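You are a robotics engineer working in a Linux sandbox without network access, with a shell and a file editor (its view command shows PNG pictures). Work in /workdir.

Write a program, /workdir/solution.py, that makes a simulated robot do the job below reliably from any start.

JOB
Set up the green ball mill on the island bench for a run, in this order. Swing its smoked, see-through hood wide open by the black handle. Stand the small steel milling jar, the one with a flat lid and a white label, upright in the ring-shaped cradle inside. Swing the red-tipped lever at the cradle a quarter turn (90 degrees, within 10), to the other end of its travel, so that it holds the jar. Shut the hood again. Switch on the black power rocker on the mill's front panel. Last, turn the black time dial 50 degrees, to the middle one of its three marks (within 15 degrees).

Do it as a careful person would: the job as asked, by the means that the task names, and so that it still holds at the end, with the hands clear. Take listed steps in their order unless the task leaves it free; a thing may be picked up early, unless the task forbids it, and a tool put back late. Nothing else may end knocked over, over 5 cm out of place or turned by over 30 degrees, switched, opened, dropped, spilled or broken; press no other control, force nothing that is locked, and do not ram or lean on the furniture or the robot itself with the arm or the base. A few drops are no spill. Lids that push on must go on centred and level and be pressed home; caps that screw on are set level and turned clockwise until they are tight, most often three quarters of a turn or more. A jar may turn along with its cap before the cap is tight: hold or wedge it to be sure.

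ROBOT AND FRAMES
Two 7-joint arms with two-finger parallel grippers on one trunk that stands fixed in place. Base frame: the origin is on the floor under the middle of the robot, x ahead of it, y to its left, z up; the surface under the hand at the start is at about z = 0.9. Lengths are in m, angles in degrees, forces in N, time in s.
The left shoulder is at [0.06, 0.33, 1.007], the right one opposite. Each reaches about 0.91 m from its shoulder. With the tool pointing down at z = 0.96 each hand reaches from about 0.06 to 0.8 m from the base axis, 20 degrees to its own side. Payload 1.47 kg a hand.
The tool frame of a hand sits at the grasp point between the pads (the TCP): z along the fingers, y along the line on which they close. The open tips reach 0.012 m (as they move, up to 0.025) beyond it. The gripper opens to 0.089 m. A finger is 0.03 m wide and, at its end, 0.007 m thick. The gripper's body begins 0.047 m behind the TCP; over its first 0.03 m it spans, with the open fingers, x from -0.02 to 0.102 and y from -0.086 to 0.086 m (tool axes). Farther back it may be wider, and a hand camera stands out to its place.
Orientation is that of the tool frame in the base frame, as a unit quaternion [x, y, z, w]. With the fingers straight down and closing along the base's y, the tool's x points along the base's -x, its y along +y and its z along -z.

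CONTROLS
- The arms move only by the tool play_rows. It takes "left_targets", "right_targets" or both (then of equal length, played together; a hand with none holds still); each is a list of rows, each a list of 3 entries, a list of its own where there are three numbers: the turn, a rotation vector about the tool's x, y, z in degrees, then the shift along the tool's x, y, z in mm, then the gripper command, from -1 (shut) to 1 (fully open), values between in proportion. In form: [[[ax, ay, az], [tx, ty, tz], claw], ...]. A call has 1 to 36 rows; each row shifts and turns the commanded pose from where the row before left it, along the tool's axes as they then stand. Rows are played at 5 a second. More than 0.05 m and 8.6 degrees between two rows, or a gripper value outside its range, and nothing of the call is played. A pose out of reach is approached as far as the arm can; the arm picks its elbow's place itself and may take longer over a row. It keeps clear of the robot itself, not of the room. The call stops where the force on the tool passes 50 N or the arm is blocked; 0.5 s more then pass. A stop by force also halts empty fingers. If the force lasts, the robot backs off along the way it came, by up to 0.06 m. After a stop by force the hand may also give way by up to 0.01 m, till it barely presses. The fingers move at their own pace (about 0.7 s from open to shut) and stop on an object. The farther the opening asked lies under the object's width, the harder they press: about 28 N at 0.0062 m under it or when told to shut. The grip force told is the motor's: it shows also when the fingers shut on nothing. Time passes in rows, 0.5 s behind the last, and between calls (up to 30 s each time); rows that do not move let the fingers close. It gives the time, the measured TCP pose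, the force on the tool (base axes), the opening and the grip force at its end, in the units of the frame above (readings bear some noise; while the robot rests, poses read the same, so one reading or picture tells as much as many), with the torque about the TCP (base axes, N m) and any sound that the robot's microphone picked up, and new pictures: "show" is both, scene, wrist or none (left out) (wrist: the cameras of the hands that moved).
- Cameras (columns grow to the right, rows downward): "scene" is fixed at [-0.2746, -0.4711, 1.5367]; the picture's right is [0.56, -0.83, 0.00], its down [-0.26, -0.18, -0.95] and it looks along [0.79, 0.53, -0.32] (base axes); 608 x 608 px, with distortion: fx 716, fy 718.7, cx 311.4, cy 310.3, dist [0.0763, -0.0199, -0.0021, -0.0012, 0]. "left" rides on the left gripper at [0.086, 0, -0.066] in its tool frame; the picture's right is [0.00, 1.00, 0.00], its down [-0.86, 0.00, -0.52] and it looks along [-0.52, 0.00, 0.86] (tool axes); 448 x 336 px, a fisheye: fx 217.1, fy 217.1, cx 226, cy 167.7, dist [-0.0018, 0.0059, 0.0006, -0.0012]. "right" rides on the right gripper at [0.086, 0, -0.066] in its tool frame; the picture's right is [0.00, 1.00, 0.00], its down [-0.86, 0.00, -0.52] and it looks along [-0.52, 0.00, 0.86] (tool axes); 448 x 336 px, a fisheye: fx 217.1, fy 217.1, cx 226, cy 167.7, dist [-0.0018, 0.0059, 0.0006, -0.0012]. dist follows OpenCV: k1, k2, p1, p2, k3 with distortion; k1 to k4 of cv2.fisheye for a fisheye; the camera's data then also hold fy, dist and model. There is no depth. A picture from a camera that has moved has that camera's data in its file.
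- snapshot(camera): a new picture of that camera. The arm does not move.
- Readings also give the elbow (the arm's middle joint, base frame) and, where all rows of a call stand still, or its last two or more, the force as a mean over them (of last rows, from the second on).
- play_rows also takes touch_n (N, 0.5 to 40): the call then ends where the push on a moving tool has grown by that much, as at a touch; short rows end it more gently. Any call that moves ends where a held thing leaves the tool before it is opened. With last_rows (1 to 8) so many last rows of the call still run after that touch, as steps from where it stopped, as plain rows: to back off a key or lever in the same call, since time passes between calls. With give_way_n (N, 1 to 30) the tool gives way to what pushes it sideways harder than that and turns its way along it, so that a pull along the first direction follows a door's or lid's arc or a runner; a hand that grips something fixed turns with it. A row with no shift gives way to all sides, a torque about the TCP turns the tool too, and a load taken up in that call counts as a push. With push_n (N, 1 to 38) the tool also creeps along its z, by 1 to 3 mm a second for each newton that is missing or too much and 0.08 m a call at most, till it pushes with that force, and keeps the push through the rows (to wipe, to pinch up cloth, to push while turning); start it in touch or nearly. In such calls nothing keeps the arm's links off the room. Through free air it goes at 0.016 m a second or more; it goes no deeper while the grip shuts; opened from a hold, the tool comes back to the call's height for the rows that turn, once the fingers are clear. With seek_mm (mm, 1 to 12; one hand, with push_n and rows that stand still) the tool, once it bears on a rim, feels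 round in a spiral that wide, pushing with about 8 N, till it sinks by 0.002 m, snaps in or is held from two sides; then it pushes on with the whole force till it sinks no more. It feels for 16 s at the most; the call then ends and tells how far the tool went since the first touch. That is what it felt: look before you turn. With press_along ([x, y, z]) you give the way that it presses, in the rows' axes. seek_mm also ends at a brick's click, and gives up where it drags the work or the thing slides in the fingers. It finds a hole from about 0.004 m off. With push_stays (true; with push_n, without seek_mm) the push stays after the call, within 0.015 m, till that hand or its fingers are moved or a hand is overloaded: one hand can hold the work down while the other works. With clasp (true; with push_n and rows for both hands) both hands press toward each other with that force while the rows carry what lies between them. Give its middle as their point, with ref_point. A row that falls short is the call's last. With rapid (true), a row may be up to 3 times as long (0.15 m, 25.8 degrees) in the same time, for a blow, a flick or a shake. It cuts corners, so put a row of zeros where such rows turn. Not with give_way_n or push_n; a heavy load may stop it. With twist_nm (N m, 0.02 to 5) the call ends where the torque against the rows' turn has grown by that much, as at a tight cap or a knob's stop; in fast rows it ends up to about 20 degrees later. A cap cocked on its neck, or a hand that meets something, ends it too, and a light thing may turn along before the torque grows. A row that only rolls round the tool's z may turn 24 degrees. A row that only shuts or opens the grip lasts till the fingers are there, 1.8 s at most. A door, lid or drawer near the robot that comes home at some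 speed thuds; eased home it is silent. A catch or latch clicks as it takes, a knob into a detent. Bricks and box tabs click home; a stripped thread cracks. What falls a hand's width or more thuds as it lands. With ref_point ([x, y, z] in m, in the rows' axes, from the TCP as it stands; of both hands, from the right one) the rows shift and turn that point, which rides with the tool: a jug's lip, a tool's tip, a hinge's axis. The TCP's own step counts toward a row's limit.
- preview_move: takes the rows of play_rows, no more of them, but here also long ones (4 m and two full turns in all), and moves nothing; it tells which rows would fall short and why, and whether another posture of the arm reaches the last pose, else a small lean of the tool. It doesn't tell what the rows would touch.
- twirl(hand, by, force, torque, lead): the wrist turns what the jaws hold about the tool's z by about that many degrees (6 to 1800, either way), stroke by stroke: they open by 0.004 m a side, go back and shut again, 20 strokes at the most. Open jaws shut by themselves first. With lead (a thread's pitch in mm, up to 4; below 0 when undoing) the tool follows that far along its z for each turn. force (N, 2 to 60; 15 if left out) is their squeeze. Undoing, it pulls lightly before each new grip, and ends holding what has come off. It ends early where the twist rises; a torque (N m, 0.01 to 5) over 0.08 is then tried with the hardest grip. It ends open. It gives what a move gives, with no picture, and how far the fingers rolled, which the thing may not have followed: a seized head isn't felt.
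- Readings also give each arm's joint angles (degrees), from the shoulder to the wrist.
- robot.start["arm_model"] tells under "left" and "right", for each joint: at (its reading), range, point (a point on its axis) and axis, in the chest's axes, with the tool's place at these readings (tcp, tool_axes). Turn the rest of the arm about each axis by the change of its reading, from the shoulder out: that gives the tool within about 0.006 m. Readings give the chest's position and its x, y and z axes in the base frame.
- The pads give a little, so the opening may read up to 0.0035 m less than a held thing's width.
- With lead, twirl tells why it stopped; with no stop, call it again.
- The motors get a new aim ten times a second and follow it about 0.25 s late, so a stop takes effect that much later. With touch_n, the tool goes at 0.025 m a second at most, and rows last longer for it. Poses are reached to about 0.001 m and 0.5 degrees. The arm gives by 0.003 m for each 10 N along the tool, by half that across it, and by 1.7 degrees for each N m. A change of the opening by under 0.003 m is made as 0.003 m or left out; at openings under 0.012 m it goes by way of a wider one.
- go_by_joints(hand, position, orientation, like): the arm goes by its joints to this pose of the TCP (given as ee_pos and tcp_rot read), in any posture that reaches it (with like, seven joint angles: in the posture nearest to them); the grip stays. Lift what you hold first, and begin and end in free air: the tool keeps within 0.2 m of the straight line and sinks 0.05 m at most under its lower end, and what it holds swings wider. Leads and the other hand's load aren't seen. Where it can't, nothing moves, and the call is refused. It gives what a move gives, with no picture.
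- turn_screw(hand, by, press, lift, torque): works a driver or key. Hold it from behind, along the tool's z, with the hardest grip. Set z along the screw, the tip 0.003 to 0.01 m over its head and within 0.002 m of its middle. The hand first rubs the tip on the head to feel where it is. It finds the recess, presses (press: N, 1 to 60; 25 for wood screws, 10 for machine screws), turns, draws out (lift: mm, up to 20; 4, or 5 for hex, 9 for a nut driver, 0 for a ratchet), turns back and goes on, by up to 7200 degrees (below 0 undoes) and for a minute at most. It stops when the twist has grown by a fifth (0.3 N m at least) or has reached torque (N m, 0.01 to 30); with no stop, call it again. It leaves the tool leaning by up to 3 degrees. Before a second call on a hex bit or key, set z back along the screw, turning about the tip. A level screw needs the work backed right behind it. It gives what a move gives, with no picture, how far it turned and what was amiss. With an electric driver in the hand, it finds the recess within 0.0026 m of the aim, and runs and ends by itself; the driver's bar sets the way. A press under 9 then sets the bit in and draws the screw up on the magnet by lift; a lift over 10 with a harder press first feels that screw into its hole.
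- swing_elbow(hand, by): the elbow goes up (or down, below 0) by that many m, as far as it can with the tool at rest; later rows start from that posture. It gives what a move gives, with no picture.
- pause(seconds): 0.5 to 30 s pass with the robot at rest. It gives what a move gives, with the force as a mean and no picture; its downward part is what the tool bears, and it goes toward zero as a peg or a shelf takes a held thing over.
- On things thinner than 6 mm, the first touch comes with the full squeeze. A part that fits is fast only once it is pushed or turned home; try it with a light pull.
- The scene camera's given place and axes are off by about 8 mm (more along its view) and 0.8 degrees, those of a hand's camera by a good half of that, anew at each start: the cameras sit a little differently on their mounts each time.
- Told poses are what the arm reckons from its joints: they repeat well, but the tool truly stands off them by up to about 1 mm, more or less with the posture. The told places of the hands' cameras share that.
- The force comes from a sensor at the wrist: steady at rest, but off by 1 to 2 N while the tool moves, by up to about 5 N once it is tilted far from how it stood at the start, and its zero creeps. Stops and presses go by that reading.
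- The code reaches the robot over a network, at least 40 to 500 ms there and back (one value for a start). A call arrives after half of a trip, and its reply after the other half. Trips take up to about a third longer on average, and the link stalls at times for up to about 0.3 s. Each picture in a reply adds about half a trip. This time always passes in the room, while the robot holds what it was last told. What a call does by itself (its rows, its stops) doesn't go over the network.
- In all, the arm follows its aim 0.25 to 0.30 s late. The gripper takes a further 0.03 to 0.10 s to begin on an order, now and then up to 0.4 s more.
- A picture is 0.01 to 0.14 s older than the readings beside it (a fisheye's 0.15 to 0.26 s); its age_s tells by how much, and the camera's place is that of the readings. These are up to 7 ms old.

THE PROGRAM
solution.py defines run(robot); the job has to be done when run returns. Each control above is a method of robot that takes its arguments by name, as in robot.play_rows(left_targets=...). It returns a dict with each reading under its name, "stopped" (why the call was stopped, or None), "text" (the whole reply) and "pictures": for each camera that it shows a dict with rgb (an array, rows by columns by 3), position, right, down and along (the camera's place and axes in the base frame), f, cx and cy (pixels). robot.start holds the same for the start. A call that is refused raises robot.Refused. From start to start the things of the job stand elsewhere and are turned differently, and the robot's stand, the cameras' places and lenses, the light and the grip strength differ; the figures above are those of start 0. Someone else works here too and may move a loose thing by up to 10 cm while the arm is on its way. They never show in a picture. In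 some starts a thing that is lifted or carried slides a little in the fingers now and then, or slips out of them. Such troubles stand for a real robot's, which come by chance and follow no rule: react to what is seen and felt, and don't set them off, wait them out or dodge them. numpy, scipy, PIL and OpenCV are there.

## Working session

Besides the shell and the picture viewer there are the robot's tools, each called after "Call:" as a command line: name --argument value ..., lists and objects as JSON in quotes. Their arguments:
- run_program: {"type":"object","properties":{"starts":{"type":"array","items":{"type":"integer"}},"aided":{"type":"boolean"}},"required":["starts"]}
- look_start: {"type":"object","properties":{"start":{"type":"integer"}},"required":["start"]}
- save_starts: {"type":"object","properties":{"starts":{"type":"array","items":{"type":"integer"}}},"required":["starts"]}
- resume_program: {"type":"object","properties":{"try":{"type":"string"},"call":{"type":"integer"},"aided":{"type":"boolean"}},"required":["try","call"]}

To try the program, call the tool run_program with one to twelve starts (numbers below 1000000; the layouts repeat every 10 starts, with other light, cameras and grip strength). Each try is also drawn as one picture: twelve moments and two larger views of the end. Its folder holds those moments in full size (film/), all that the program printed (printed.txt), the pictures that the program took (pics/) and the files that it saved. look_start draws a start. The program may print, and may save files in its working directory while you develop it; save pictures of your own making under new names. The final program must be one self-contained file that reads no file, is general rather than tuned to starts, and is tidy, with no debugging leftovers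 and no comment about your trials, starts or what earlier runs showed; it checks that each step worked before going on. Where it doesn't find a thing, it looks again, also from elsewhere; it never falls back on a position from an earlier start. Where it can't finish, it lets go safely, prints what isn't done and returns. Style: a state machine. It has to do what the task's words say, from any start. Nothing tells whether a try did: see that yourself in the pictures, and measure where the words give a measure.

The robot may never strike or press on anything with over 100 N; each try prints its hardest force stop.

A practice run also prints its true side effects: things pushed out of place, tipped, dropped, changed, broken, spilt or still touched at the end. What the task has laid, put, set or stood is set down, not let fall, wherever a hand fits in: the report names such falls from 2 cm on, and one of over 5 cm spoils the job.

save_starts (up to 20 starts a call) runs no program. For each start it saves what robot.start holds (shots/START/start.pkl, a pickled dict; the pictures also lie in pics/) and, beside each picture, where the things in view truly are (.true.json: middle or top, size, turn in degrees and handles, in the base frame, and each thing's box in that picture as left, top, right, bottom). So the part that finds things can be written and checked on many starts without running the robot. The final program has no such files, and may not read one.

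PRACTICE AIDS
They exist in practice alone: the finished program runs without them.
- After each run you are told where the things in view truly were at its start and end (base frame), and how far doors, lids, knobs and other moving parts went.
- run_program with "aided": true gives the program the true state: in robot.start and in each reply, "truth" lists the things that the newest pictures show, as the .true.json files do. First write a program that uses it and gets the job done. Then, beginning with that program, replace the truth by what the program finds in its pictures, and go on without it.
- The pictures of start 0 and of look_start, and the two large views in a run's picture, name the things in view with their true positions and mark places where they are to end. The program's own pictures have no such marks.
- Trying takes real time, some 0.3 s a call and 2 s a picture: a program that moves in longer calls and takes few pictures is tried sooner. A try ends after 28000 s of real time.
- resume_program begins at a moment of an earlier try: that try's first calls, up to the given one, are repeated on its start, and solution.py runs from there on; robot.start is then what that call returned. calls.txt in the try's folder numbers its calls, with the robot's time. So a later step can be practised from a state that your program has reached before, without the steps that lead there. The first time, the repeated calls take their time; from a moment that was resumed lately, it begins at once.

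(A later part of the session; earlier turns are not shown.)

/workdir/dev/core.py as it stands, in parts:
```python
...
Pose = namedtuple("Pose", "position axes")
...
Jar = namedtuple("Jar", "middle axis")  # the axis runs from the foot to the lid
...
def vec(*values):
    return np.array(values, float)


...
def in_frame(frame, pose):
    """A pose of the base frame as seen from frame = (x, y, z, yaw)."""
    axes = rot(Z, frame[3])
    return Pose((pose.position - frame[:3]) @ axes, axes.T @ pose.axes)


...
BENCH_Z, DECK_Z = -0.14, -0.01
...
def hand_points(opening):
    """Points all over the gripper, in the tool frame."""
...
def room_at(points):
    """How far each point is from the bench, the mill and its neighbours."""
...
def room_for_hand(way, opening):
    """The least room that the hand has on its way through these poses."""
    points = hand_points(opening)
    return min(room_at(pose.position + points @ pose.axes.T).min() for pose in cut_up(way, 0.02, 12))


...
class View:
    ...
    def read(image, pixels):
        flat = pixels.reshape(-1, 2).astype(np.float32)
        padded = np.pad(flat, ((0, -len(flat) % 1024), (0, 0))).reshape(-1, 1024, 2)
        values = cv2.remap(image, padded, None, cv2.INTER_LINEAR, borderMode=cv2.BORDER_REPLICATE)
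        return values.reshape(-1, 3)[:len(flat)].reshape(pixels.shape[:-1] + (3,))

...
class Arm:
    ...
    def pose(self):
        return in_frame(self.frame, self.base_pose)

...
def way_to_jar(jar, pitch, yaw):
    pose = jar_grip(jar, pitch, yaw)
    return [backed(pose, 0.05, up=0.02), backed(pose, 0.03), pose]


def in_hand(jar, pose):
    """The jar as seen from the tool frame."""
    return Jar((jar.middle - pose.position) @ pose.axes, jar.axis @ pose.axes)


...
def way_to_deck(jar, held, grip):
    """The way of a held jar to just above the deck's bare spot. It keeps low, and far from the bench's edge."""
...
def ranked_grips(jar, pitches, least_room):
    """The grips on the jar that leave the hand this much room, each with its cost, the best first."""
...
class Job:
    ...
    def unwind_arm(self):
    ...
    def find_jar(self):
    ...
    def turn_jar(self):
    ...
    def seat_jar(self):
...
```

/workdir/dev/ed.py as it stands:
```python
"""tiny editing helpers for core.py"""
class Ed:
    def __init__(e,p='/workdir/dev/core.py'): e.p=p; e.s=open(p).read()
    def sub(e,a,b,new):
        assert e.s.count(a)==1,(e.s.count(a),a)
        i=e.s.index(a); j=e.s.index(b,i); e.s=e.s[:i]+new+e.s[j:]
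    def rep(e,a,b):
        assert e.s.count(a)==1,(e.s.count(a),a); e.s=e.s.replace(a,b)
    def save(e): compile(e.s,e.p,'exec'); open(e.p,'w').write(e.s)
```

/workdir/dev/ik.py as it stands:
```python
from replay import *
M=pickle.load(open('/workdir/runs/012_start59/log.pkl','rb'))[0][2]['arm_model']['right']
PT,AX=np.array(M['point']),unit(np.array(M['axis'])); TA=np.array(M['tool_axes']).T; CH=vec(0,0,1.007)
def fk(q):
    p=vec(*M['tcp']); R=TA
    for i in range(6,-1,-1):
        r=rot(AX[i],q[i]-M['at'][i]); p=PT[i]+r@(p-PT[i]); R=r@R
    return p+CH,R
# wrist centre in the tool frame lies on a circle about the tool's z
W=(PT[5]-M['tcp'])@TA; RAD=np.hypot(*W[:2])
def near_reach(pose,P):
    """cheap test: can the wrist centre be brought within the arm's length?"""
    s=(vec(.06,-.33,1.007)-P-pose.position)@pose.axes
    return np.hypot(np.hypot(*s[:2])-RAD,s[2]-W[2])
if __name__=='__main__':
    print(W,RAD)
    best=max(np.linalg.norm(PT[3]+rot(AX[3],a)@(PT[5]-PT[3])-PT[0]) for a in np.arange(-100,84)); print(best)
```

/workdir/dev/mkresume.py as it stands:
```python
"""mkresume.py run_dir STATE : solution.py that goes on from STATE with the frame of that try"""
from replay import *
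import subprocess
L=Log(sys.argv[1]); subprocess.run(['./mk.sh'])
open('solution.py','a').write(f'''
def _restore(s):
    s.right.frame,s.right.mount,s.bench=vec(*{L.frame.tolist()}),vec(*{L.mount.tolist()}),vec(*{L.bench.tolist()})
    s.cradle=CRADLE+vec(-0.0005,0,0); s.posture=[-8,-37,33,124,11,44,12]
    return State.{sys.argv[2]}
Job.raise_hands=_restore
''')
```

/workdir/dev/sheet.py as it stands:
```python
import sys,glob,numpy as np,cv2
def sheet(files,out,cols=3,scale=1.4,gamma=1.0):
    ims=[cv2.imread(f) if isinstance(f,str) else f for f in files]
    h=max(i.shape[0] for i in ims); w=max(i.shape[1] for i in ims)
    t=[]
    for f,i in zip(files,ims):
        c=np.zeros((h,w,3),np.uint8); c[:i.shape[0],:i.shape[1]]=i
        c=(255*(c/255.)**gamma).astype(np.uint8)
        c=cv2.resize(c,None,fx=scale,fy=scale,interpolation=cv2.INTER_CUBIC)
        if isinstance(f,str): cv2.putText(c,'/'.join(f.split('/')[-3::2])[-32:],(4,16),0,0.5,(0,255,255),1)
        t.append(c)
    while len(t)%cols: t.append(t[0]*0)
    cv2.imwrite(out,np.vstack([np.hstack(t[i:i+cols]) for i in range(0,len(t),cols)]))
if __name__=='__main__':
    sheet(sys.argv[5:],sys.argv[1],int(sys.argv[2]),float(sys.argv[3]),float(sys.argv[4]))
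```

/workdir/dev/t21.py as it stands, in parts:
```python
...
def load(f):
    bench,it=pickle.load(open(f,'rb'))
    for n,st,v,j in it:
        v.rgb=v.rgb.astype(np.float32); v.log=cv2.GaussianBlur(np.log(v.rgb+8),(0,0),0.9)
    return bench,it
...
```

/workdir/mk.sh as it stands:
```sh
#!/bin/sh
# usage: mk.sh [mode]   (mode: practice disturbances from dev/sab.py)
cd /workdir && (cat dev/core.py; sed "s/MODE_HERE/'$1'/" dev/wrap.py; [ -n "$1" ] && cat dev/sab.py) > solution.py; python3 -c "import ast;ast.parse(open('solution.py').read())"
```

```bash
cd /workdir && cat > dev/t30.py <<'E'
from replay import *
C=pickle.load(open('runs/020_start50/log.pkl','rb')); fr=vec(0.7235,-0.09035,1.0399,0.046)
prevF=None
for n,(name,k,rep) in enumerate(C):
    if name=='play_rows':
        if k.get('touch_n')==6:
            p=in_frame(fr,Pose(vec(*rep['right_ee_pos']),Rotation.from_quat(rep['right_tcp_rot']).as_matrix()))
            F=vec(*rep['right_wrist_force'])-vec(*prev['right_wrist_force']); T=vec(*rep['right_wrist_torque'])-vec(*prev['right_wrist_torque'])
            r=np.cross(F,T)/(F@F)
            print(n,p.position.round(3),'z',p.axes[:,2].round(2),'F',F.round(1),'T',T.round(2),'r(tool)',(r@p.axes).round(3),'w',rep['right_width'],'elbow',(vec(*rep['right_elbow'])-fr[:3]).round(2),bool(rep['stopped']),rep['right_joint angles'])
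            pts=p.position+hand_points(rep['right_width'])@p.axes.T; rm=room_at(pts); i=rm.argsort()[:2]; print('    room',rm[i].round(3),pts[i].round(3).tolist())
        prev=rep
E
python3 dev/t30.py; ls runs/020_start50/film runs/020_start50/pics | head -40
```

```text
17 [-0.227  0.284 -0.066] z [ 0.5   0.04 -0.86] F [-1.4  1.2  0.2] T [-0.05 -0.04 -0.11] r(tool) [-0.017  0.045 -0.049] w 0.0567 elbow [-0.63 -0.03  0.18] True [-88.1, -37.0, 132.3, 86.7, 4.8, 46.0, 48.0]
    room [0.006 0.008] [[-0.228, 0.216, -0.016], [-0.254, 0.218, -0.041]]
40 [-0.221  0.285 -0.071] z [ 0.5   0.   -0.86] F [-0.3 -0.5  0.7] T [ 0.02  0.01 -0.01] r(tool) [ 0.002 -0.013 -0.008] w 0.066 elbow [-0.65 -0.01  0.15] True [-82.8, -45.9, 120.7, 82.5, 18.3, 50.8, 45.2]
    room [0.002 0.005] [[-0.228, 0.212, -0.02], [-0.247, 0.344, -0.056]]
61 [-0.225  0.284 -0.056] z [ 0.34  0.02 -0.94] F [-0.5  0.5  0.2] T [-0.02 -0.02 -0.03] r(tool) [-0.009  0.033 -0.043] w 0.0567 elbow [-0.62 -0.02  0.16] True [-91.0, -43.8, 125.9, 73.9, 22.8, 62.2, 35.6]
    room [0.006 0.008] [[-0.216, 0.216, -0.005], [-0.246, 0.218, -0.025]]
82 [-0.22   0.287 -0.073] z [ 0.51  0.01 -0.86] F [0.6 0.4 0.5] T [0.01 0.04 0.01] r(tool) [-0.005  0.001 -0.033] w 0.0567 elbow [-0.65 -0.01  0.15] True [-82.8, -46.1, 120.7, 82.9, 18.6, 49.7, 44.9]
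    room [0.003 0.005] [[-0.245, 0.341, -0.06], [-0.219, 0.341, -0.045]]
103 [-0.223  0.285 -0.061] z [ 0.34 -0.   -0.94] F [-0.7  1.4  1.6] T [-0.17 -0.01 -0.06] r(tool) [ 0.004  0.063 -0.05 ] w 0.0567 elbow [-0.61 -0.01  0.15] True [-91.5, -46.1, 125.1, 71.5, 23.5, 64.2, 40.5]
    room [0.005 0.007] [[-0.245, 0.339, -0.045], [-0.22, 0.217, -0.01]]
124 [-0.225  0.285 -0.077] z [ 0.71  0.   -0.7 ] F [-1.4 -1.2  0.5] T [ 0.09 -0.03  0.13] r(tool) [ 0.002 -0.062 -0.056] w 0.0567 elbow [-0.69  0.    0.14] True [-71.1, -50.2, 112.8, 95.0, 10.7, 34.4, 55.0]
    room [0.001 0.007] [[-0.232, 0.339, -0.05], [-0.244, 0.217, -0.03]]
147 [-0.226  0.285 -0.075] z [ 0.7   0.06 -0.71] F [-1.2  0.7  0.3] T [-0.04 -0.04 -0.1 ] r(tool) [ 0.002  0.063 -0.051] w 0.0567 elbow [-0.69 -0.01  0.15] True [-71.2, -47.1, 114.2, 97.9, 9.7, 30.1, 50.8]
    room [0.001 0.004] [[-0.237, 0.339, -0.049], [-0.267, 0.213, -0.056]]
170 [-0.229  0.287 -0.071] z [ 0.7  -0.05 -0.71] F [-0.1 -0.8  0.2] T [0.02 0.06 0.02] r(tool) [-0.019 -0.005 -0.039] w 0.0567 elbow [-0.7   0.01  0.13] True [-71.3, -52.7, 111.3, 90.5, 11.7, 40.9, 59.4]
    room [0.007 0.007] [[-0.23, 0.342, -0.043], [-0.242, 0.333, -0.075]]
193 [-0.224  0.285 -0.081] z [ 0.82 -0.   -0.58] F [-0.1  0.2 -0.1] T [-0.01 -0.01 -0.02] r(tool) [-0.007  0.017 -0.097] w 0.0567 elbow [-0.72  0.02  0.11] False [-66.0, -57.8, 107.5, 99.3, 8.8, 27.2, 61.9]
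    room [0.    0.004] [[-0.234, 0.34, -0.056], [-0.246, 0.35, -0.047]]
218 [-0.166  0.127  0.052] z [ 0.39  0.32 -0.86] F [-0.1  0.4  0.1] T [-0.04 -0.01 -0.02] r(tool) [ 0.003  0.001 -0.107] w 0.0777 elbow [-0.59 -0.21  0.25] False [4.2, 5.9, 33.2, 102.2, -2.0, 42.7, -2.8]
    room [0.035 0.041] [[-0.145, 0.06, 0.07], [-0.199, 0.159, 0.031]]
254 [-0.294  0.1   -0.034] z [ 0.71 -0.01 -0.71] F [-0.8  0.   1. ] T [-0.01  0.   -0.01] r(tool) [0.    0.011 0.   ] w 0.0 elbow [-0.81 -0.11  0.19] True [-26.7, -42.1, 73.5, 137.3, 12.3, 25.8, 43.7]
    room [-0.006 -0.006] [[-0.266, 0.107, -0.041], [-0.266, 0.093, -0.041]]
runs/020_start50/film:
00_0s.png
01_31s.png
02_56s.png
03_84s.png
04_109s.png
05_141s.png
06_193s.png
07_240s.png
08_299s.png
09_371s.png
10_461s.png
11_553s.png

runs/020_start50/pics:
059_right.json
059_right.png
062_right.json
062_right.png
066_right.json
066_right.png
070_right.json
070_right.png
075_right.json
075_right.png
087_right.json
087_right.png
090_right.json
090_right.png
094_right.json
094_right.png
098_right.json
098_right.png
102_right.json
102_right.png
112_right.json
112_right.png
115_right.json
115_right.png
119_right.json
```

View /workdir/runs/020_start50/film.png

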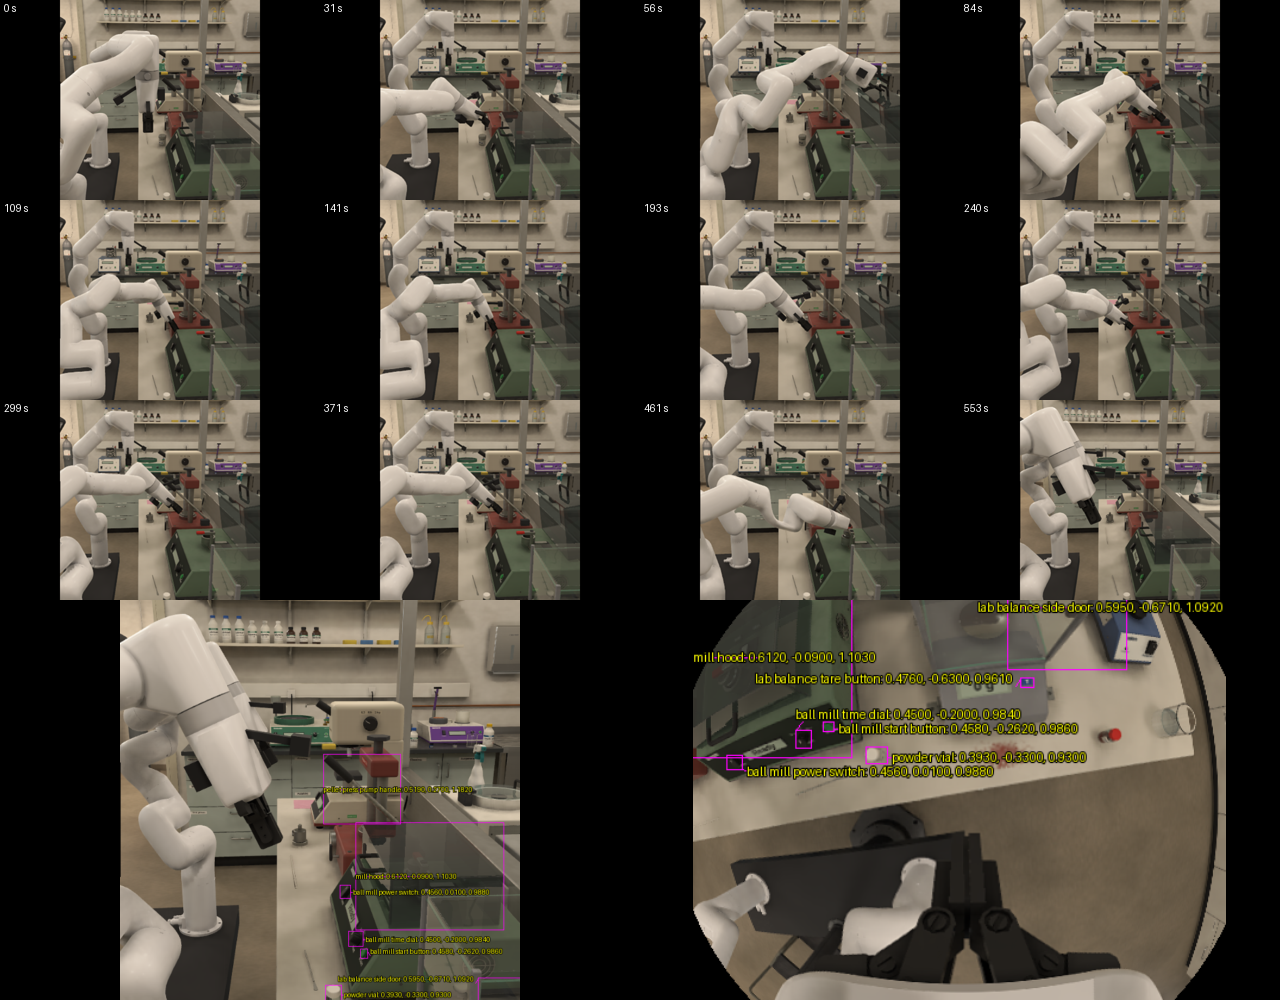

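```bash
cd /workdir && cat dev/t18.py; python3 - <<'E'
import sys; sys.path.insert(0,'dev')
from ed import Ed
e=Ed()
e.rep('np.linspace(-1, 1, 7) * (opening / 2 + 0.04)','np.linspace(-1, 1, 7) * (opening / 4 + 0.064)')
e.rep('(70, 60, 45, 35, 25), least_room=0','(70, 60, 45, 35, 25, 15), least_room=0')
e.save()
E
cat > dev/t31.py <<'E'
from replay import *
print('      '+' '.join(f'{y:10.3f}' for y in np.arange(0.24,0.34,0.015)))
for x in np.arange(-0.28,-0.175,0.015):
    row=[]
    for y in np.arange(0.24,0.34,0.015):
        jar=Jar(vec(x,y,BENCH_Z+0.029),Z)
        R=ranked_grips(jar,(60,52),0.005); tag='P'
        if not R: R=ranked_grips(jar,(70,60,45,35,25,15),0); tag='T'
        if R:
            g=R[0][1]; row.append(f'{tag}{g.pitch},{g.yaw},{1000*room_for_hand(way_to_jar(jar,g.pitch,g.yaw),g.opening):.0f}'.rjust(10))
        else: row.append('-'.rjust(10))
    print(f'{x:.3f}',*row)
E
python3 dev/t31.py
```

```text
from ik import *
import multiprocessing as mp
P=vec(*eval(sys.argv[1]),1.04); region=sys.argv[2]
def cell(xy):
    z=float(support_under(vec(*xy,0))); j=Jar(vec(*xy,z+JAR_HEIGHT/2),Z)
    if room_at(j.middle[None])[0]<0.0225: return '#'
    ok=lambda g:near_reach(backed(jar_grip(j,g.pitch,g.yaw),-0.01),P)<0.64
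    if any(ok(g) for c,g in ranked_grips(j,(60,52),0.005)[:30]): return 'P'
    g=[g for g,e in ranked_turns(j) if ok(g)]
    return str(g[0].pitch//10) if g else '.'
xs,ys={'gap':(np.arange(-0.18,-0.32,-0.015),np.arange(0.46,0.19,-0.012)),'front':(np.arange(-0.318,-0.42,-0.04),np.arange(0.2,-0.2,-0.02)),'deck':(np.arange(-0.03,-0.23,-0.03),np.arange(0.2,-0.2,-0.03))}[region]
with mp.Pool(2) as pool:
    for x in xs: print(f'{x:.3f}',' '.join(pool.map(cell,[(x,y) for y in ys])))
print('      ',' '.join(str(int(round(y*100))%10) for y in ys), ys[0],ys[-1])
           0.240      0.255      0.270      0.285      0.300      0.315      0.330
-0.280 P60,-35,13 P60,-35,13 P60,-20,21   P60,5,20  P60,-5,17  P60,80,11  P52,45,13
-0.265  T35,-35,5  P60,-15,5 P60,-10,16   P60,5,17   P60,5,11   P60,80,6  T45,30,15
-0.250          -  P60,-30,6 P60,-20,12   P60,0,11   P52,20,7   P52,30,8  T45,35,10
-0.235          -  P52,-25,6  P60,-15,9    P52,0,5   T60,15,0          -   T45,45,2
-0.220          -  T60,-30,1  T45,-15,7    T45,0,0   T15,10,1          -          -
-0.205          -          -  T35,-10,2          -          -          -          -
-0.190          -          -          -          -          -          -          -
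-0.175          -          -          -          -          -          -          -
```

```bash
cd /workdir && python3 - <<'E'
import sys; sys.path.insert(0,'dev')
from ed import Ed
e=Ed()
e.sub('''            if room > least_room:
                cost =''','''    return sorted(ranked)
''','''            if room > least_room:
                tightness = 5e4 * max(0.025 - room, 0) ** 2 + 1e4 * max(0.005 - room, 0)
                options.append((abs(pitch - 60) + 0.1 * abs(yaw - 40) - 200 * spare + tightness, grip, room))
        if options:
            cost, grip, room = min(options)
            if room_for_hand(way_to_deck(jar, in_hand(jar, way[-1]), grip), width) > min(room, 0.006) - 0.002:
                ranked.append((cost, grip))
''')
e.rep('(70, 60, 45, 35, 25, 15), least_room=0','(70, 60, 45, 35, 25, 15), least_room=-0.008')
e.save()
E
sed -i 's/(70,60,45,35,25,15),0)/(70,60,45,35,25,15),-0.008)/' dev/t31.py; python3 dev/t31.py; python3 dev/t18.py '(.772,-.09)' front; python3 dev/t18.py '(.772,-.09)' deck
```

```text
           0.240      0.255      0.270      0.285      0.300      0.315      0.330
-0.280 P60,-35,13 P60,-35,13 P60,-20,21   P60,5,20  P60,-5,17  P60,80,11  P52,45,13
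-0.265  T25,-35,2  P60,-15,5 P60,-10,16   P60,5,17   P60,5,11   P60,80,6  T45,30,15
-0.250 T25,-35,-5  P60,-30,6 P60,-20,12   P60,0,11   P52,20,7   P52,30,8  T45,35,10
-0.235 T15,-35,-6  P52,-25,6  P60,-15,9    P52,0,5   T60,15,0  T60,45,-5   T45,45,2
-0.220 T15,-35,-6  T60,-30,1  T45,-15,7    T25,0,4  T60,20,-2  T60,50,-5  T45,65,-6
-0.205 T35,-35,-8 T35,-15,-3  T35,-10,2  T60,-5,-2  T60,15,-3          -          -
-0.190 T35,-35,-8 T25,-15,-7 T60,-25,-6  T60,-5,-2  T60,20,-5          -          -
-0.175 T35,-35,-8          - T60,-25,-7  T60,-5,-2  T60,15,-7          -          -
-0.318 P P P P P P P P P P P P P P P P P P P P
-0.358 P P P P P P P P P P P P P P P P P P P P
-0.398 P P P P P P P P P P P P P P P P P P P P
       0 8 6 4 2 0 8 6 4 2 0 8 6 4 2 0 8 6 4 2 0.2 -0.17999999999999977
-0.030 1 # # # # # # # # # # # # #
-0.060 2 2 2 2 2 # # # # 3 3 3 2 2
-0.090 P 3 3 3 4 # # # # # 3 3 3 4
-0.120 P P P P P # P P # # P P P P
-0.150 P P P P P # # P # # P P P P
-0.180 P P P P P P P P # # P P P P
-0.210 P P P P P P P P P P P P P P
       0 7 4 1 8 5 2 9 6 3 0 7 4 1 0.2 -0.19
```

```bash
cd /workdir && python3 dev/mkresume.py runs/012_start50 CHECK_CRADLE; echo "Job.swing_lever=lambda s:State.DONE" >> solution.py; python3 - <<'E'
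import sys; sys.path.insert(0,'dev')
from replay import *
for p in ((-0.2125,0.284),(-0.211,0.286),(-0.205,0.285)):
    jar=Jar(vec(*p,-0.111),Z)
    print([(round(c),g.pitch,int(g.yaw),round(1000*room_for_hand(way_to_jar(jar,g.pitch,g.yaw),g.opening))) for c,g in ranked_grips(jar,(70,60,45,35,25,15),-0.008)[:9]])
E
```

```text
[(105, 45, -5, -1), (110, 35, -5, 0), (118, 60, -5, -3), (121, 45, -10, -2), (122, 35, 0, -1), (123, 60, -10, -3), (126, 25, -5, -1), (127, 35, -10, -2), (135, 15, -5, -1)]
[(111, 60, 0, -2), (117, 45, -5, -2), (121, 70, 0, -2), (121, 60, -5, -3), (126, 45, 0, -2), (126, 70, -5, -3), (136, 35, 0, -2), (136, 35, -5, -2), (140, 45, -10, -3)]
[(109, 60, -5, -2), (123, 60, 0, -3), (128, 70, -5, -3), (130, 45, -5, -3), (133, 70, 0, -3), (136, 60, -10, -4), (138, 45, 0, -3), (139, 25, -5, -2), (141, 35, -5, -3)]
```

```bash
cd /workdir && python3 - <<'E'
import sys; sys.path.insert(0,'dev')
from ed import Ed
e=Ed()
e.rep('''                tightness = 5e4 * max(0.025 - room, 0) ** 2 + 1e4 * max(0.005 - room, 0)
                options.append((abs(pitch - 60) + 0.1 * abs(yaw - 40) - 200 * spare + tightness, grip, room))
''','''                cost = 0.1 * abs(yaw - 40) - 200 * spare + 5e4 * max(0.025 - room, 0) ** 2
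                # A flat hand keeps its wide part out of a narrow gap.
                cost += abs(pitch - 60) if room > 0.005 else 35 + abs(pitch - 25) + 1e4 * (0.005 - room)
                options.append((cost, grip, room))
''')
e.save()
E
python3 dev/t31.py; python3 dev/mkresume.py runs/012_start50 CHECK_CRADLE; echo "Job.swing_lever=lambda s:State.DONE" >> solution.py
```

```text
           0.240      0.255      0.270      0.285      0.300      0.315      0.330
-0.280 P60,-35,13 P60,-35,13 P60,-20,21   P60,5,20  P60,-5,17  P60,80,11  P52,45,13
-0.265  T25,-35,2  P60,-15,5 P60,-10,16   P60,5,17   P60,5,11   P60,80,6  T45,30,15
-0.250 T25,-35,-5  P60,-30,6 P60,-20,12   P60,0,11   P52,20,7   P52,30,8  T45,35,10
-0.235 T15,-35,-6  P52,-25,6  P60,-15,9    P52,0,5   T25,10,2  T15,30,-4   T45,45,2
-0.220 T15,-35,-6  T25,-20,3  T45,-15,7    T25,0,4   T15,10,1  T60,50,-5  T45,65,-6
-0.205 T25,-30,-7 T35,-15,-3  T35,-10,2  T25,-5,-2  T25,10,-1          -          -
-0.190 T15,-25,-7 T25,-15,-7 T25,-10,-6   T35,0,-3  T35,10,-6          -          -
-0.175 T35,-35,-8          - T60,-25,-7  T60,-5,-2  T45,15,-6          -          -
```

Call:
resume_program --try "runs/012_start50" --call 43 --aided true

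```text
start 50: the program ran to its end; ended at 171 s after 52 calls; force stops 0; side effects: none; picture: runs/021_start50/film.png
truly, at the start (base frame, m): mill hood middle [0.612, -0.09, 1.103], turned to -0.0 degrees (shut 0.0, open 80.0); milling jar middle [0.424, 0.217, 0.929], turned -30.0 degrees; ball mill power switch middle [0.456, 0.01, 0.987], turned to -7.0 degrees (shut -7.0, open 7.0); ball mill time dial middle [0.45, -0.2, 0.984], turned to -0.0 degrees (shut 0.0, open 100.0); pellet press pump handle middle [0.519, 0.27, 1.182], turned to -0.0 degrees (shut 0.0, open 30.0); ball mill start button middle [0.458, -0.262, 0.986], slid to -0.0 (shut 0.0, open 0.003); pellet press release valve middle [0.456, 0.35, 0.957], turned to 90.0 degrees (shut 0.0, open 90.0); powder vial middle [0.393, -0.33, 0.93], turned -90.0 degrees; stirring rod middle [0.34, 0.35, 0.903], turned -88.0 degrees; pellet press ram middle [0.6, 0.41, 1.016], slid to -0.0 (shut 0.0, open 0.012); micro spatula middle [0.36, -0.174, 0.901], turned -84.0 degrees; pellet die middle [0.37, 0.6, 0.935], turned -90.0 degrees; lab balance tare button middle [0.476, -0.63, 0.961], slid to -0.0 (shut 0.0, open 0.002); balance pan middle [0.596, -0.57, 0.993], turned -90.0 degrees
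truly, at the end (base frame, m): mill hood middle [0.765, -0.09, 1.159], turned to 80.0 degrees (shut 0.0, open 80.0); milling jar middle [0.6, -0.09, 1.073], turned 50.0 degrees; mill cradle top [0.6, -0.09, 1.044], turned -90.0 degrees; mill jar clamp middle [0.576, -0.14, 1.111], turned to 0.0 degrees (shut 0.0, open 90.0); ball mill power switch middle [0.456, 0.01, 0.987], turned to -7.0 degrees (shut -7.0, open 7.0); ball mill time dial middle [0.45, -0.2, 0.984], turned to -0.0 degrees (shut 0.0, open 100.0); mill arm middle [0.608, -0.098, 1.052], slid to 0.0 (shut -0.008, open 0.008); ball mill start button middle [0.458, -0.262, 0.986], slid to -0.0 (shut 0.0, open 0.003); micro spatula middle [0.36, -0.174, 0.901], turned -84.0 degrees; pellet press pump handle middle [0.519, 0.27, 1.182], turned to -0.0 degrees (shut 0.0, open 30.0); powder vial middle [0.393, -0.33, 0.93], turned -90.0 degrees; pellet press release valve middle [0.456, 0.35, 0.957], turned to 90.0 degrees (shut 0.0, open 90.0); pellet die middle [0.37, 0.6, 0.935], turned -90.0 degrees
truly, parts that move: mill hood turns from 0 (shut) to 80 (open) degrees: -0 at the start, -0 to 80 on the way, 80 at the end; ball mill power switch turns from -7 (shut) to 7 (open) degrees: -7 at the start, -7 to -7 on the way, -7 at the end; ball mill time dial turns from 0 (shut) to 100 (open) degrees: -0 at the start, -0 to -0 on the way, -0 at the end; pellet press pump handle turns from 0 (shut) to 30 (open) degrees: -0 at the start, -0 to -0 on the way, -0 at the end; ball mill start button slides from 0 (shut) to 3 (open) mm: -0 at the start, -0 to -0 on the way, -0 at the end; pellet press release valve turns from 0 (shut) to 90 (open) degrees: 90 at the start, 90 to 90 on the way, 90 at the end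; pellet press ram slides from 0 (shut) to 12 (open) mm: -0 at the start, -0 to -0 on the way, -0 at the end; lab balance tare button slides from 0 (shut) to 2 (open) mm: -0 at the start, -0 to -0 on the way, -0 at the end
The mill is set up for a run.
calls 52 cpu 12.7
```

```bash
cd /workdir; grep "STATE\|take_jar\|Could\|TOUCH" runs/021_start50/dev.txt | cut -c1-60 | tr '\n' ' ' | sed 's/STATE//g; s/  */ /g'; echo; cp dev/core.py dev/core_v4.py; awk 'length>120' dev/core.py; python3 -m pyflakes dev/core.py 2>&1 | head; python3 - <<'E'
import ast,re
s=open('/workdir/dev/core.py').read(); t=ast.parse(s)
names=set()
for n in ast.walk(t):
    if isinstance(n,(ast.FunctionDef,ast.ClassDef)): names.add(n.name)
for n in t.body:
    if isinstance(n,ast.Assign):
        for x in ast.walk(n.targets[0]):
            if isinstance(x,ast.Name): names.add(x.id)
print([n for n in names if len(re.findall(r'\b'+n+r'\b',s))<2])
E
sed -n '/^class State/,/def raise_hands/p' dev/core.py; sed -n '/def travel/,/lever, rocker and dial/p' dev/core.py
```

```text
 CHECK_CRADLE FIND_JAR PICK_JAR TURN_JAR do take_jar ((25, -5, 0.057)) #22 r n11 t120.5 p[0.5548, 0.0307, 1.0868] F[0.5, 0.3, -0 UNWIND_ARM CHECK_CRADLE FIND_JAR PICK_JAR do take_jar ((60, 40, 0.078)) SEAT_JAR #47 r n21 t164.0 p[0.5984, -0.0964, 1.107] F[0.2, 0.1, -2 CHECK_CRADLE 
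python3.13: No module named pyflakes
['pick_jar', 'open_hood', 'turn_jar', 'check_cradle', 'raise_hands', 'unwind_arm', 'swing_lever', 'turn_dial', 'find_mill', 'shut_hood', 'seat_jar', 'clear_hands', 'switch_on', 'change_hands', 'find_jar']
class State(Enum):
    RAISE_HANDS = "raise the hands"
    FIND_MILL = "find the mill"
    OPEN_HOOD = "open the hood"
    UNWIND_ARM = "give the arm its usual posture back"
    CHECK_CRADLE = "see what is in the cradle"
    FIND_JAR = "find the jar"
    TURN_JAR = "turn the jar upright"
    PICK_JAR = "pick up the jar"
    SEAT_JAR = "stand the jar in the cradle"
    SWING_LEVER = "swing the lever"
    SHUT_HOOD = "shut the hood"
    SWITCH_ON = "switch on the power"
    CHANGE_HANDS = "bring the left hand to the panel"
    TURN_DIAL = "turn the time dial"
    CLEAR_HANDS = "take the hands away"
    DONE = "done"


STEPS_ASKED = (State.OPEN_HOOD, State.SEAT_JAR, State.SWING_LEVER, State.SHUT_HOOD, State.SWITCH_ON, State.TURN_DIAL)
JAR_STATES = (State.CHECK_CRADLE, State.FIND_JAR, State.TURN_JAR, State.PICK_JAR, State.SEAT_JAR)
MOST_SETBACKS, MOST_JAR_SETBACKS, MOST_VISITS = 4, 6, 24  # for each state


class Job:
    """Each state is a method that does its step, checks it and names the next state."""

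    def __init__(self, robot):
        self.robot = robot
        self.left, self.right = Arm(robot, "left"), Arm(robot, "right")
        self.visits, self.setbacks = Counter(), Counter()
        self.hindered = set()  # grips on the way to which the hand met something
        self.felt = None  # the standing jar as the jaws found it, where that differs from its look
        self.posture = self.bench = self.cradle = self.jar = self.grip = self.held = None

    def run(self):
        state = State.RAISE_HANDS
        while state is not State.DONE and self.visits[state] < MOST_VISITS:
            self.visits[state] += 1
            try:
                state = getattr(self, state.name.lower())()
            except (Setback, self.robot.Refused) as why:
                print(f"Could not {state.value}: {why}")
                self.make_safe(self.left if state is State.TURN_DIAL else self.right)
                self.setbacks[state] += 1
                if self.setbacks[state] >= (MOST_JAR_SETBACKS if state in JAR_STATES else MOST_SETBACKS):
                    break
                if state in JAR_STATES:
                    twisted = state is State.TURN_JAR or isinstance(why, FellShort)
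                    state = State.UNWIND_ARM if twisted else State.CHECK_CRADLE
        undone = [step.value for step in list(State)[list(State).index(state):] if step in STEPS_ASKED]
        print(f"Not done: {', '.join(undone)}." if undone else "The mill is set up for a run.")

    def make_safe(self, arm):
        """Set the jar down if it is held, let go and draw back."""
        try:
            if arm is self.right and arm.holds(JAR_WIDTHS):
                arm.move(backed(arm.pose, 0, up=BENCH_Z - arm.pose.position[2]), step=0.004, touch=5)
            arm.let_go()
        except (Setback, self.robot.Refused) as why:
            print(f"Could not draw back: {why}")

    # ------------------------------------------------------------ finding the mill

    def raise_hands(self):
    def travel(self, goal, opening):
        """Take the empty right hand to a pose, by a detour if the straight way is tight."""
        arm = self.right
        enough = min(0.015, room_for_hand([arm.pose], opening), room_for_hand([goal], opening)) - 0.002
        detours = [[], [LOW_IN_FRONT], [HIGH_IN_FRONT], [LOW_IN_FRONT, HIGH_IN_FRONT], [HIGH_IN_FRONT, LOW_IN_FRONT]]
        detour = max(detours, key=lambda via: min(room_for_hand([arm.pose, *via, goal], opening), enough))
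        arm.move(*detour, goal, opening=opening)

    def views_from(self, poses):
        """Go to those of the poses that are free and in reach, one by one, and look from each."""
        for pose in poses:
            if room_for_hand([pose], FULL_OPENING) > 0.01 and self.right.reaches(pose):
                self.travel(pose, FULL_OPENING)
                yield self.right.look()

    def unwind_arm(self):
        arm = self.right
        for pose in (backed(arm.pose, 0, up=0.04), Pose(HIGH_IN_FRONT.position, arm.pose.axes)):
            if room_for_hand([arm.pose, pose], arm.opening) > 0 and arm.reaches(pose):
                arm.move(pose)
        try:
            arm.go_by_joints(HIGH_IN_FRONT, like=self.posture)
        except self.robot.Refused:
            arm.turn_to(HIGH_IN_FRONT.axes)
        return State.CHECK_CRADLE

    def check_cradle(self):
        for view in self.views_from(DECK_LOOKS):
            cradle = empty_cradle(view)
            if cradle is not None:
                self.cradle = cradle
                return State.FIND_JAR
            if self.cradle is not None and jar_in_cradle(view, self.cradle, self.bench):
                return State.SWING_LEVER
        if self.cradle is None:
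            raise Setback("the cradle's ring is not seen")
        return State.FIND_JAR

    def find_jar(self):
        here = self.right.pose.position
        for first in self.views_from(sorted(JAR_LOOKS, key=lambda pose: np.linalg.norm(pose.position - here))):
            guess = spot_jar([first], self.bench)
            if guess is not None:
                closer = [backed(Pose(guess.middle, aim(pitch, yaw)), 0.12, up=0.04)
                          for pitch, yaw in product((42, 60), (30, 65, -5))]
                second = next(self.views_from(closer), None)
                self.jar = second and spot_jar([first, second], self.bench)
                if self.jar is None:
                    continue
                if self.felt and stands(self.jar.axis) and np.linalg.norm(self.jar.middle - self.felt.middle) < 0.01:
                    self.jar = Jar(self.jar.middle, self.felt.axis)
                return State.PICK_JAR if self.jar.axis[2] > 0.7 else State.TURN_JAR
        raise Setback("the jar is not seen")

    def jar_still_there(self):
        """Look at the jar from close by and correct its pose; false if it has gone."""
        jar, (share,) = fit_jar([self.right.look()], self.jar, self.bench)
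        if share > 0.5:
            self.jar = jar
        return share > 0.5

    def take_jar(self, grip):
        """Close the fingers on the jar; false, with the hand drawn back, if it is not as it was seen."""
        arm = self.right
        self.travel(way_to_jar(self.jar, grip.pitch, grip.yaw)[0], grip.opening)
        if not self.jar_still_there():
            return False
        way = way_to_jar(self.jar, grip.pitch, grip.yaw)
        met_something = arm.move(*way[1:], step=0.008, touch=6)
        if met_something:
            self.hindered.add(grip)
        if met_something or not self.jar_still_there():
            arm.move(way[0])
            return False
        arm.grip(0)
        if not arm.holds(JAR_WIDTHS):
            raise Setback("the fingers missed the jar")
        if stands(self.jar.axis) and (arm.width > LID_WIDTH) != (self.jar.axis[2] > 0):
            self.felt = Jar(self.jar.middle, -self.jar.axis)
            arm.grip(grip.opening)
            arm.move(way[0])
            return False
        self.felt = None
        middle, axis = in_hand(self.jar, arm.pose)
        self.grip, self.held = grip, Jar(middle * (1, 0, 1), axis)
        return True

    def carry(self, way, step=0.03):
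        self.right.move(*way, step=step)
        if not self.right.holds(JAR_WIDTHS):
            raise Setback("the jar has left the fingers")

    def put_on_deck(self, pitch, yaw, roll):
        way = way_round(self.held, pitch, yaw, roll)
        self.carry(way)
        self.right.move(backed(on_deck(self.held, way[-1].axes), 0, up=-0.008), step=0.003, touch=5)
        self.right.let_go()

    def turn_jar(self):
        arm, jar, ruled_out = self.right, self.jar, set(self.hindered)
        for grip, ending in ranked_turns(jar):
            if grip in ruled_out or ending in ruled_out:
                continue
            way = way_to_jar(jar, grip.pitch, grip.yaw)
            held = in_hand(jar, way[-1])
            way += way_to_deck(jar, held, grip)
            turning = way_round(held, *ending) + [on_deck(held, aim(*ending))]
            if room_for_hand(way[-1:] + turning, grip.opening) < 0.003:
                ruled_out.add(ending)
            elif not arm.reaches(*way):
                ruled_out.add(grip)
            elif not arm.reaches(*way, *turning):
                ruled_out.add(ending)
            else:
                if self.take_jar(grip):
                    self.carry(way_to_deck(self.jar, self.held, grip))
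                    self.put_on_deck(*ending)
                return State.UNWIND_ARM
        raise Setback("no grip on the jar is free and in reach")

    def pick_jar(self):
        for _, grip in ranked_grips(self.jar, (60, 52), least_room=0.005)[:30]:
            if grip not in self.hindered and self.right.reaches(backed(jar_grip(self.jar, *grip[:2]), -0.01)):
                return State.SEAT_JAR if self.take_jar(grip) else State.FIND_JAR
        return State.TURN_JAR

    def seat_jar(self):
        arm, pitch = self.right, self.grip.pitch
        self.carry(way_to_deck(self.jar, self.held, self.grip))
        seat = carrying(self.held, self.cradle + JAR_HEIGHT / 2 * Z, aim(pitch, SEATING_YAW))
        above = backed(seat, 0, up=CRADLE_DEPTH + 0.018)
        beside = Pose(above.position + 0.07 * Y, above.axes)
        self.carry([beside, above], step=0.02)
        for force in (5, 9):
            if arm.holds(JAR_WIDTHS) and arm.pose.position[2] - seat.position[2] > 0.004:
                arm.move(backed(seat, 0, up=-0.008), step=0.003, touch=force)
        if arm.holds(JAR_WIDTHS) and arm.pose.position[2] - seat.position[2] > CRADLE_DEPTH - 0.007:
            self.carry([above, beside], step=0.02)
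            self.put_on_deck(pitch, 45, 0)
            return State.CHECK_CRADLE
        if arm.holds(JAR_WIDTHS):
            arm.grip(arm.width + 0.012)
        arm.move(backed(arm.pose, 0.015, up=0.045), step=0.015)
        return State.CHECK_CRADLE

    # ------------------------------------------------------------ lever, rocker and dial
```

```bash
cd /workdir && python3 - <<'E'
import sys; sys.path.insert(0,'dev')
from ed import Ed
e=Ed()
e.rep('''    direction = np.linalg.eigh''','''    if len(line) < 10:
        return None
    direction = np.linalg.eigh''')
e.rep('''    def unwind_arm(self):
''','''    def unwind_arm(self):
        """Turning the jar can leave the arm near the ends of its joints; undo that in free air."""
''')
e.rep('''    def turn_jar(self):
''','''    def turn_jar(self):
        """Put a jar that is lying, on its lid or in a tight place down on the deck in a better pose."""
''')
e.rep('''    def seat_jar(self):
''','''    def seat_jar(self):
        """Lower the jar into the cradle till it bears; one that stands on the rim is put down and taken anew."""
''')
e.rep('''    def find_jar(self):
''','''    def find_jar(self):
        """Look round till the jar shows, and bear that out from close by."""
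''')
e.rep('TURN_JAR = "turn the jar upright"','TURN_JAR = "bring the jar into a pose fit for the cradle"')
e.save()
E
awk 'length>120' dev/core.py; grep -n -i "start [0-9]\|trial\b.*#\|earlier\|debug\|truth\|open(" dev/core.py; grep -n "#" dev/core.py | grep -v "# ---" | cut -c1-150; cp dev/core.py solution.py; cp dev/core.py dev/core_v5.py; python3 -c "import solution"
```

```text
24:Jar = namedtuple("Jar", "middle axis")  # the axis runs from the foot to the lid
104:BENCH_HEIGHT = 0.9  # base frame, roughly
113:HANDLE_WIDTHS = (0.006, 0.014)  # what the jaws read on it
116:CRADLE = vec(-0.122, 0, 0.004)  # middle of its floor
124:PAINT_TINT = vec(-0.081, 0.095, -0.014)  # of the mill's green against the bench, in log red, green and blue
127:LID_WIDTH = 0.0415  # the jaws read more than this across the lid, and less across the body
128:JAR_SEAM = 0.0095  # along the axis, from the middle
129:JAR_PARTS = ((-0.028, 0.0135, 0.019), (0.0135, 0.0285, 0.021))  # body and lid as they show: from, to, radius
131:# Boxes (low corner, high corner) that the hand stays out of while the hood is open.
133:    [(-1.000, -1.000, -1.000), (1.000, 1.000, BENCH_Z)],   # bench
134:    [(-0.275, 0.085, -0.072), (-0.250, 0.115, -0.035)],    # rocker
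135:    [(-0.290, -0.185, -0.075), (-0.250, -0.095, -0.038)],  # dial and start button
136:    [(-0.153, -0.031, -0.010), (-0.030, 0.031, 0.035)],    # cradle
137:    [(-0.186, -0.060, -0.010), (-0.108, -0.040, 0.079)],   # lever
138:    [(-0.018, -0.175, -0.010), (0.100, 0.175, 0.100)],     # open hood
140:    [(-0.242, 0.340, -0.140), (0.100, 0.700, -0.050)],     # press on the left: base,
141:    [(-0.190, 0.385, -0.140), (0.100, 0.700, 0.400)],      # frame,
142:    [(-0.278, 0.425, -0.130), (-0.240, 0.590, -0.055)],    # valve and gauge,
143:    [(-0.140, 0.340, -0.050), (0.100, 0.380, 0.090)],      # and the pump's slanting rod
146:    [(-0.300, -0.700, -0.140), (0.100, -0.360, 0.200)],    # balance on the right
165:PANEL_EDGES = joined([panel_rectangle(0.0598, -0.0112, 0.0147, 0.0041, -1, (20, 6)),    # display
166:                      panel_rectangle(0.2002, -0.0515, 0.0551, 0.0016, 1, (36, 12))])   # dark face
562:    nearness = min(np.linalg.norm(jar.middle - view.eye) / 0.25, 1)  # from close by its shading shows
771:RAISED = {"left": vec(0.24, 0.46, 1.33), "right": vec(0.26, -0.36, 1.33)}  # these four in the base frame
796:DECK_SPOT = vec(-0.16, 0.13, DECK_Z)  # a bare place beside the cradle
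797:CARRY_HEIGHT = 0.05  # of the jar's middle above what lies under it
798:SEATING_YAW = 75  # the fingers then pass beside the lever's hub
864:                # A flat hand keeps its wide part out of a narrow gap.
926:MOST_SETBACKS, MOST_JAR_SETBACKS, MOST_VISITS = 4, 6, 24  # for each state
936:        self.hindered = set()  # grips on the way to which the hand met something
937:        self.felt = None  # the standing jar as the jaws found it, where that differs from its look
```

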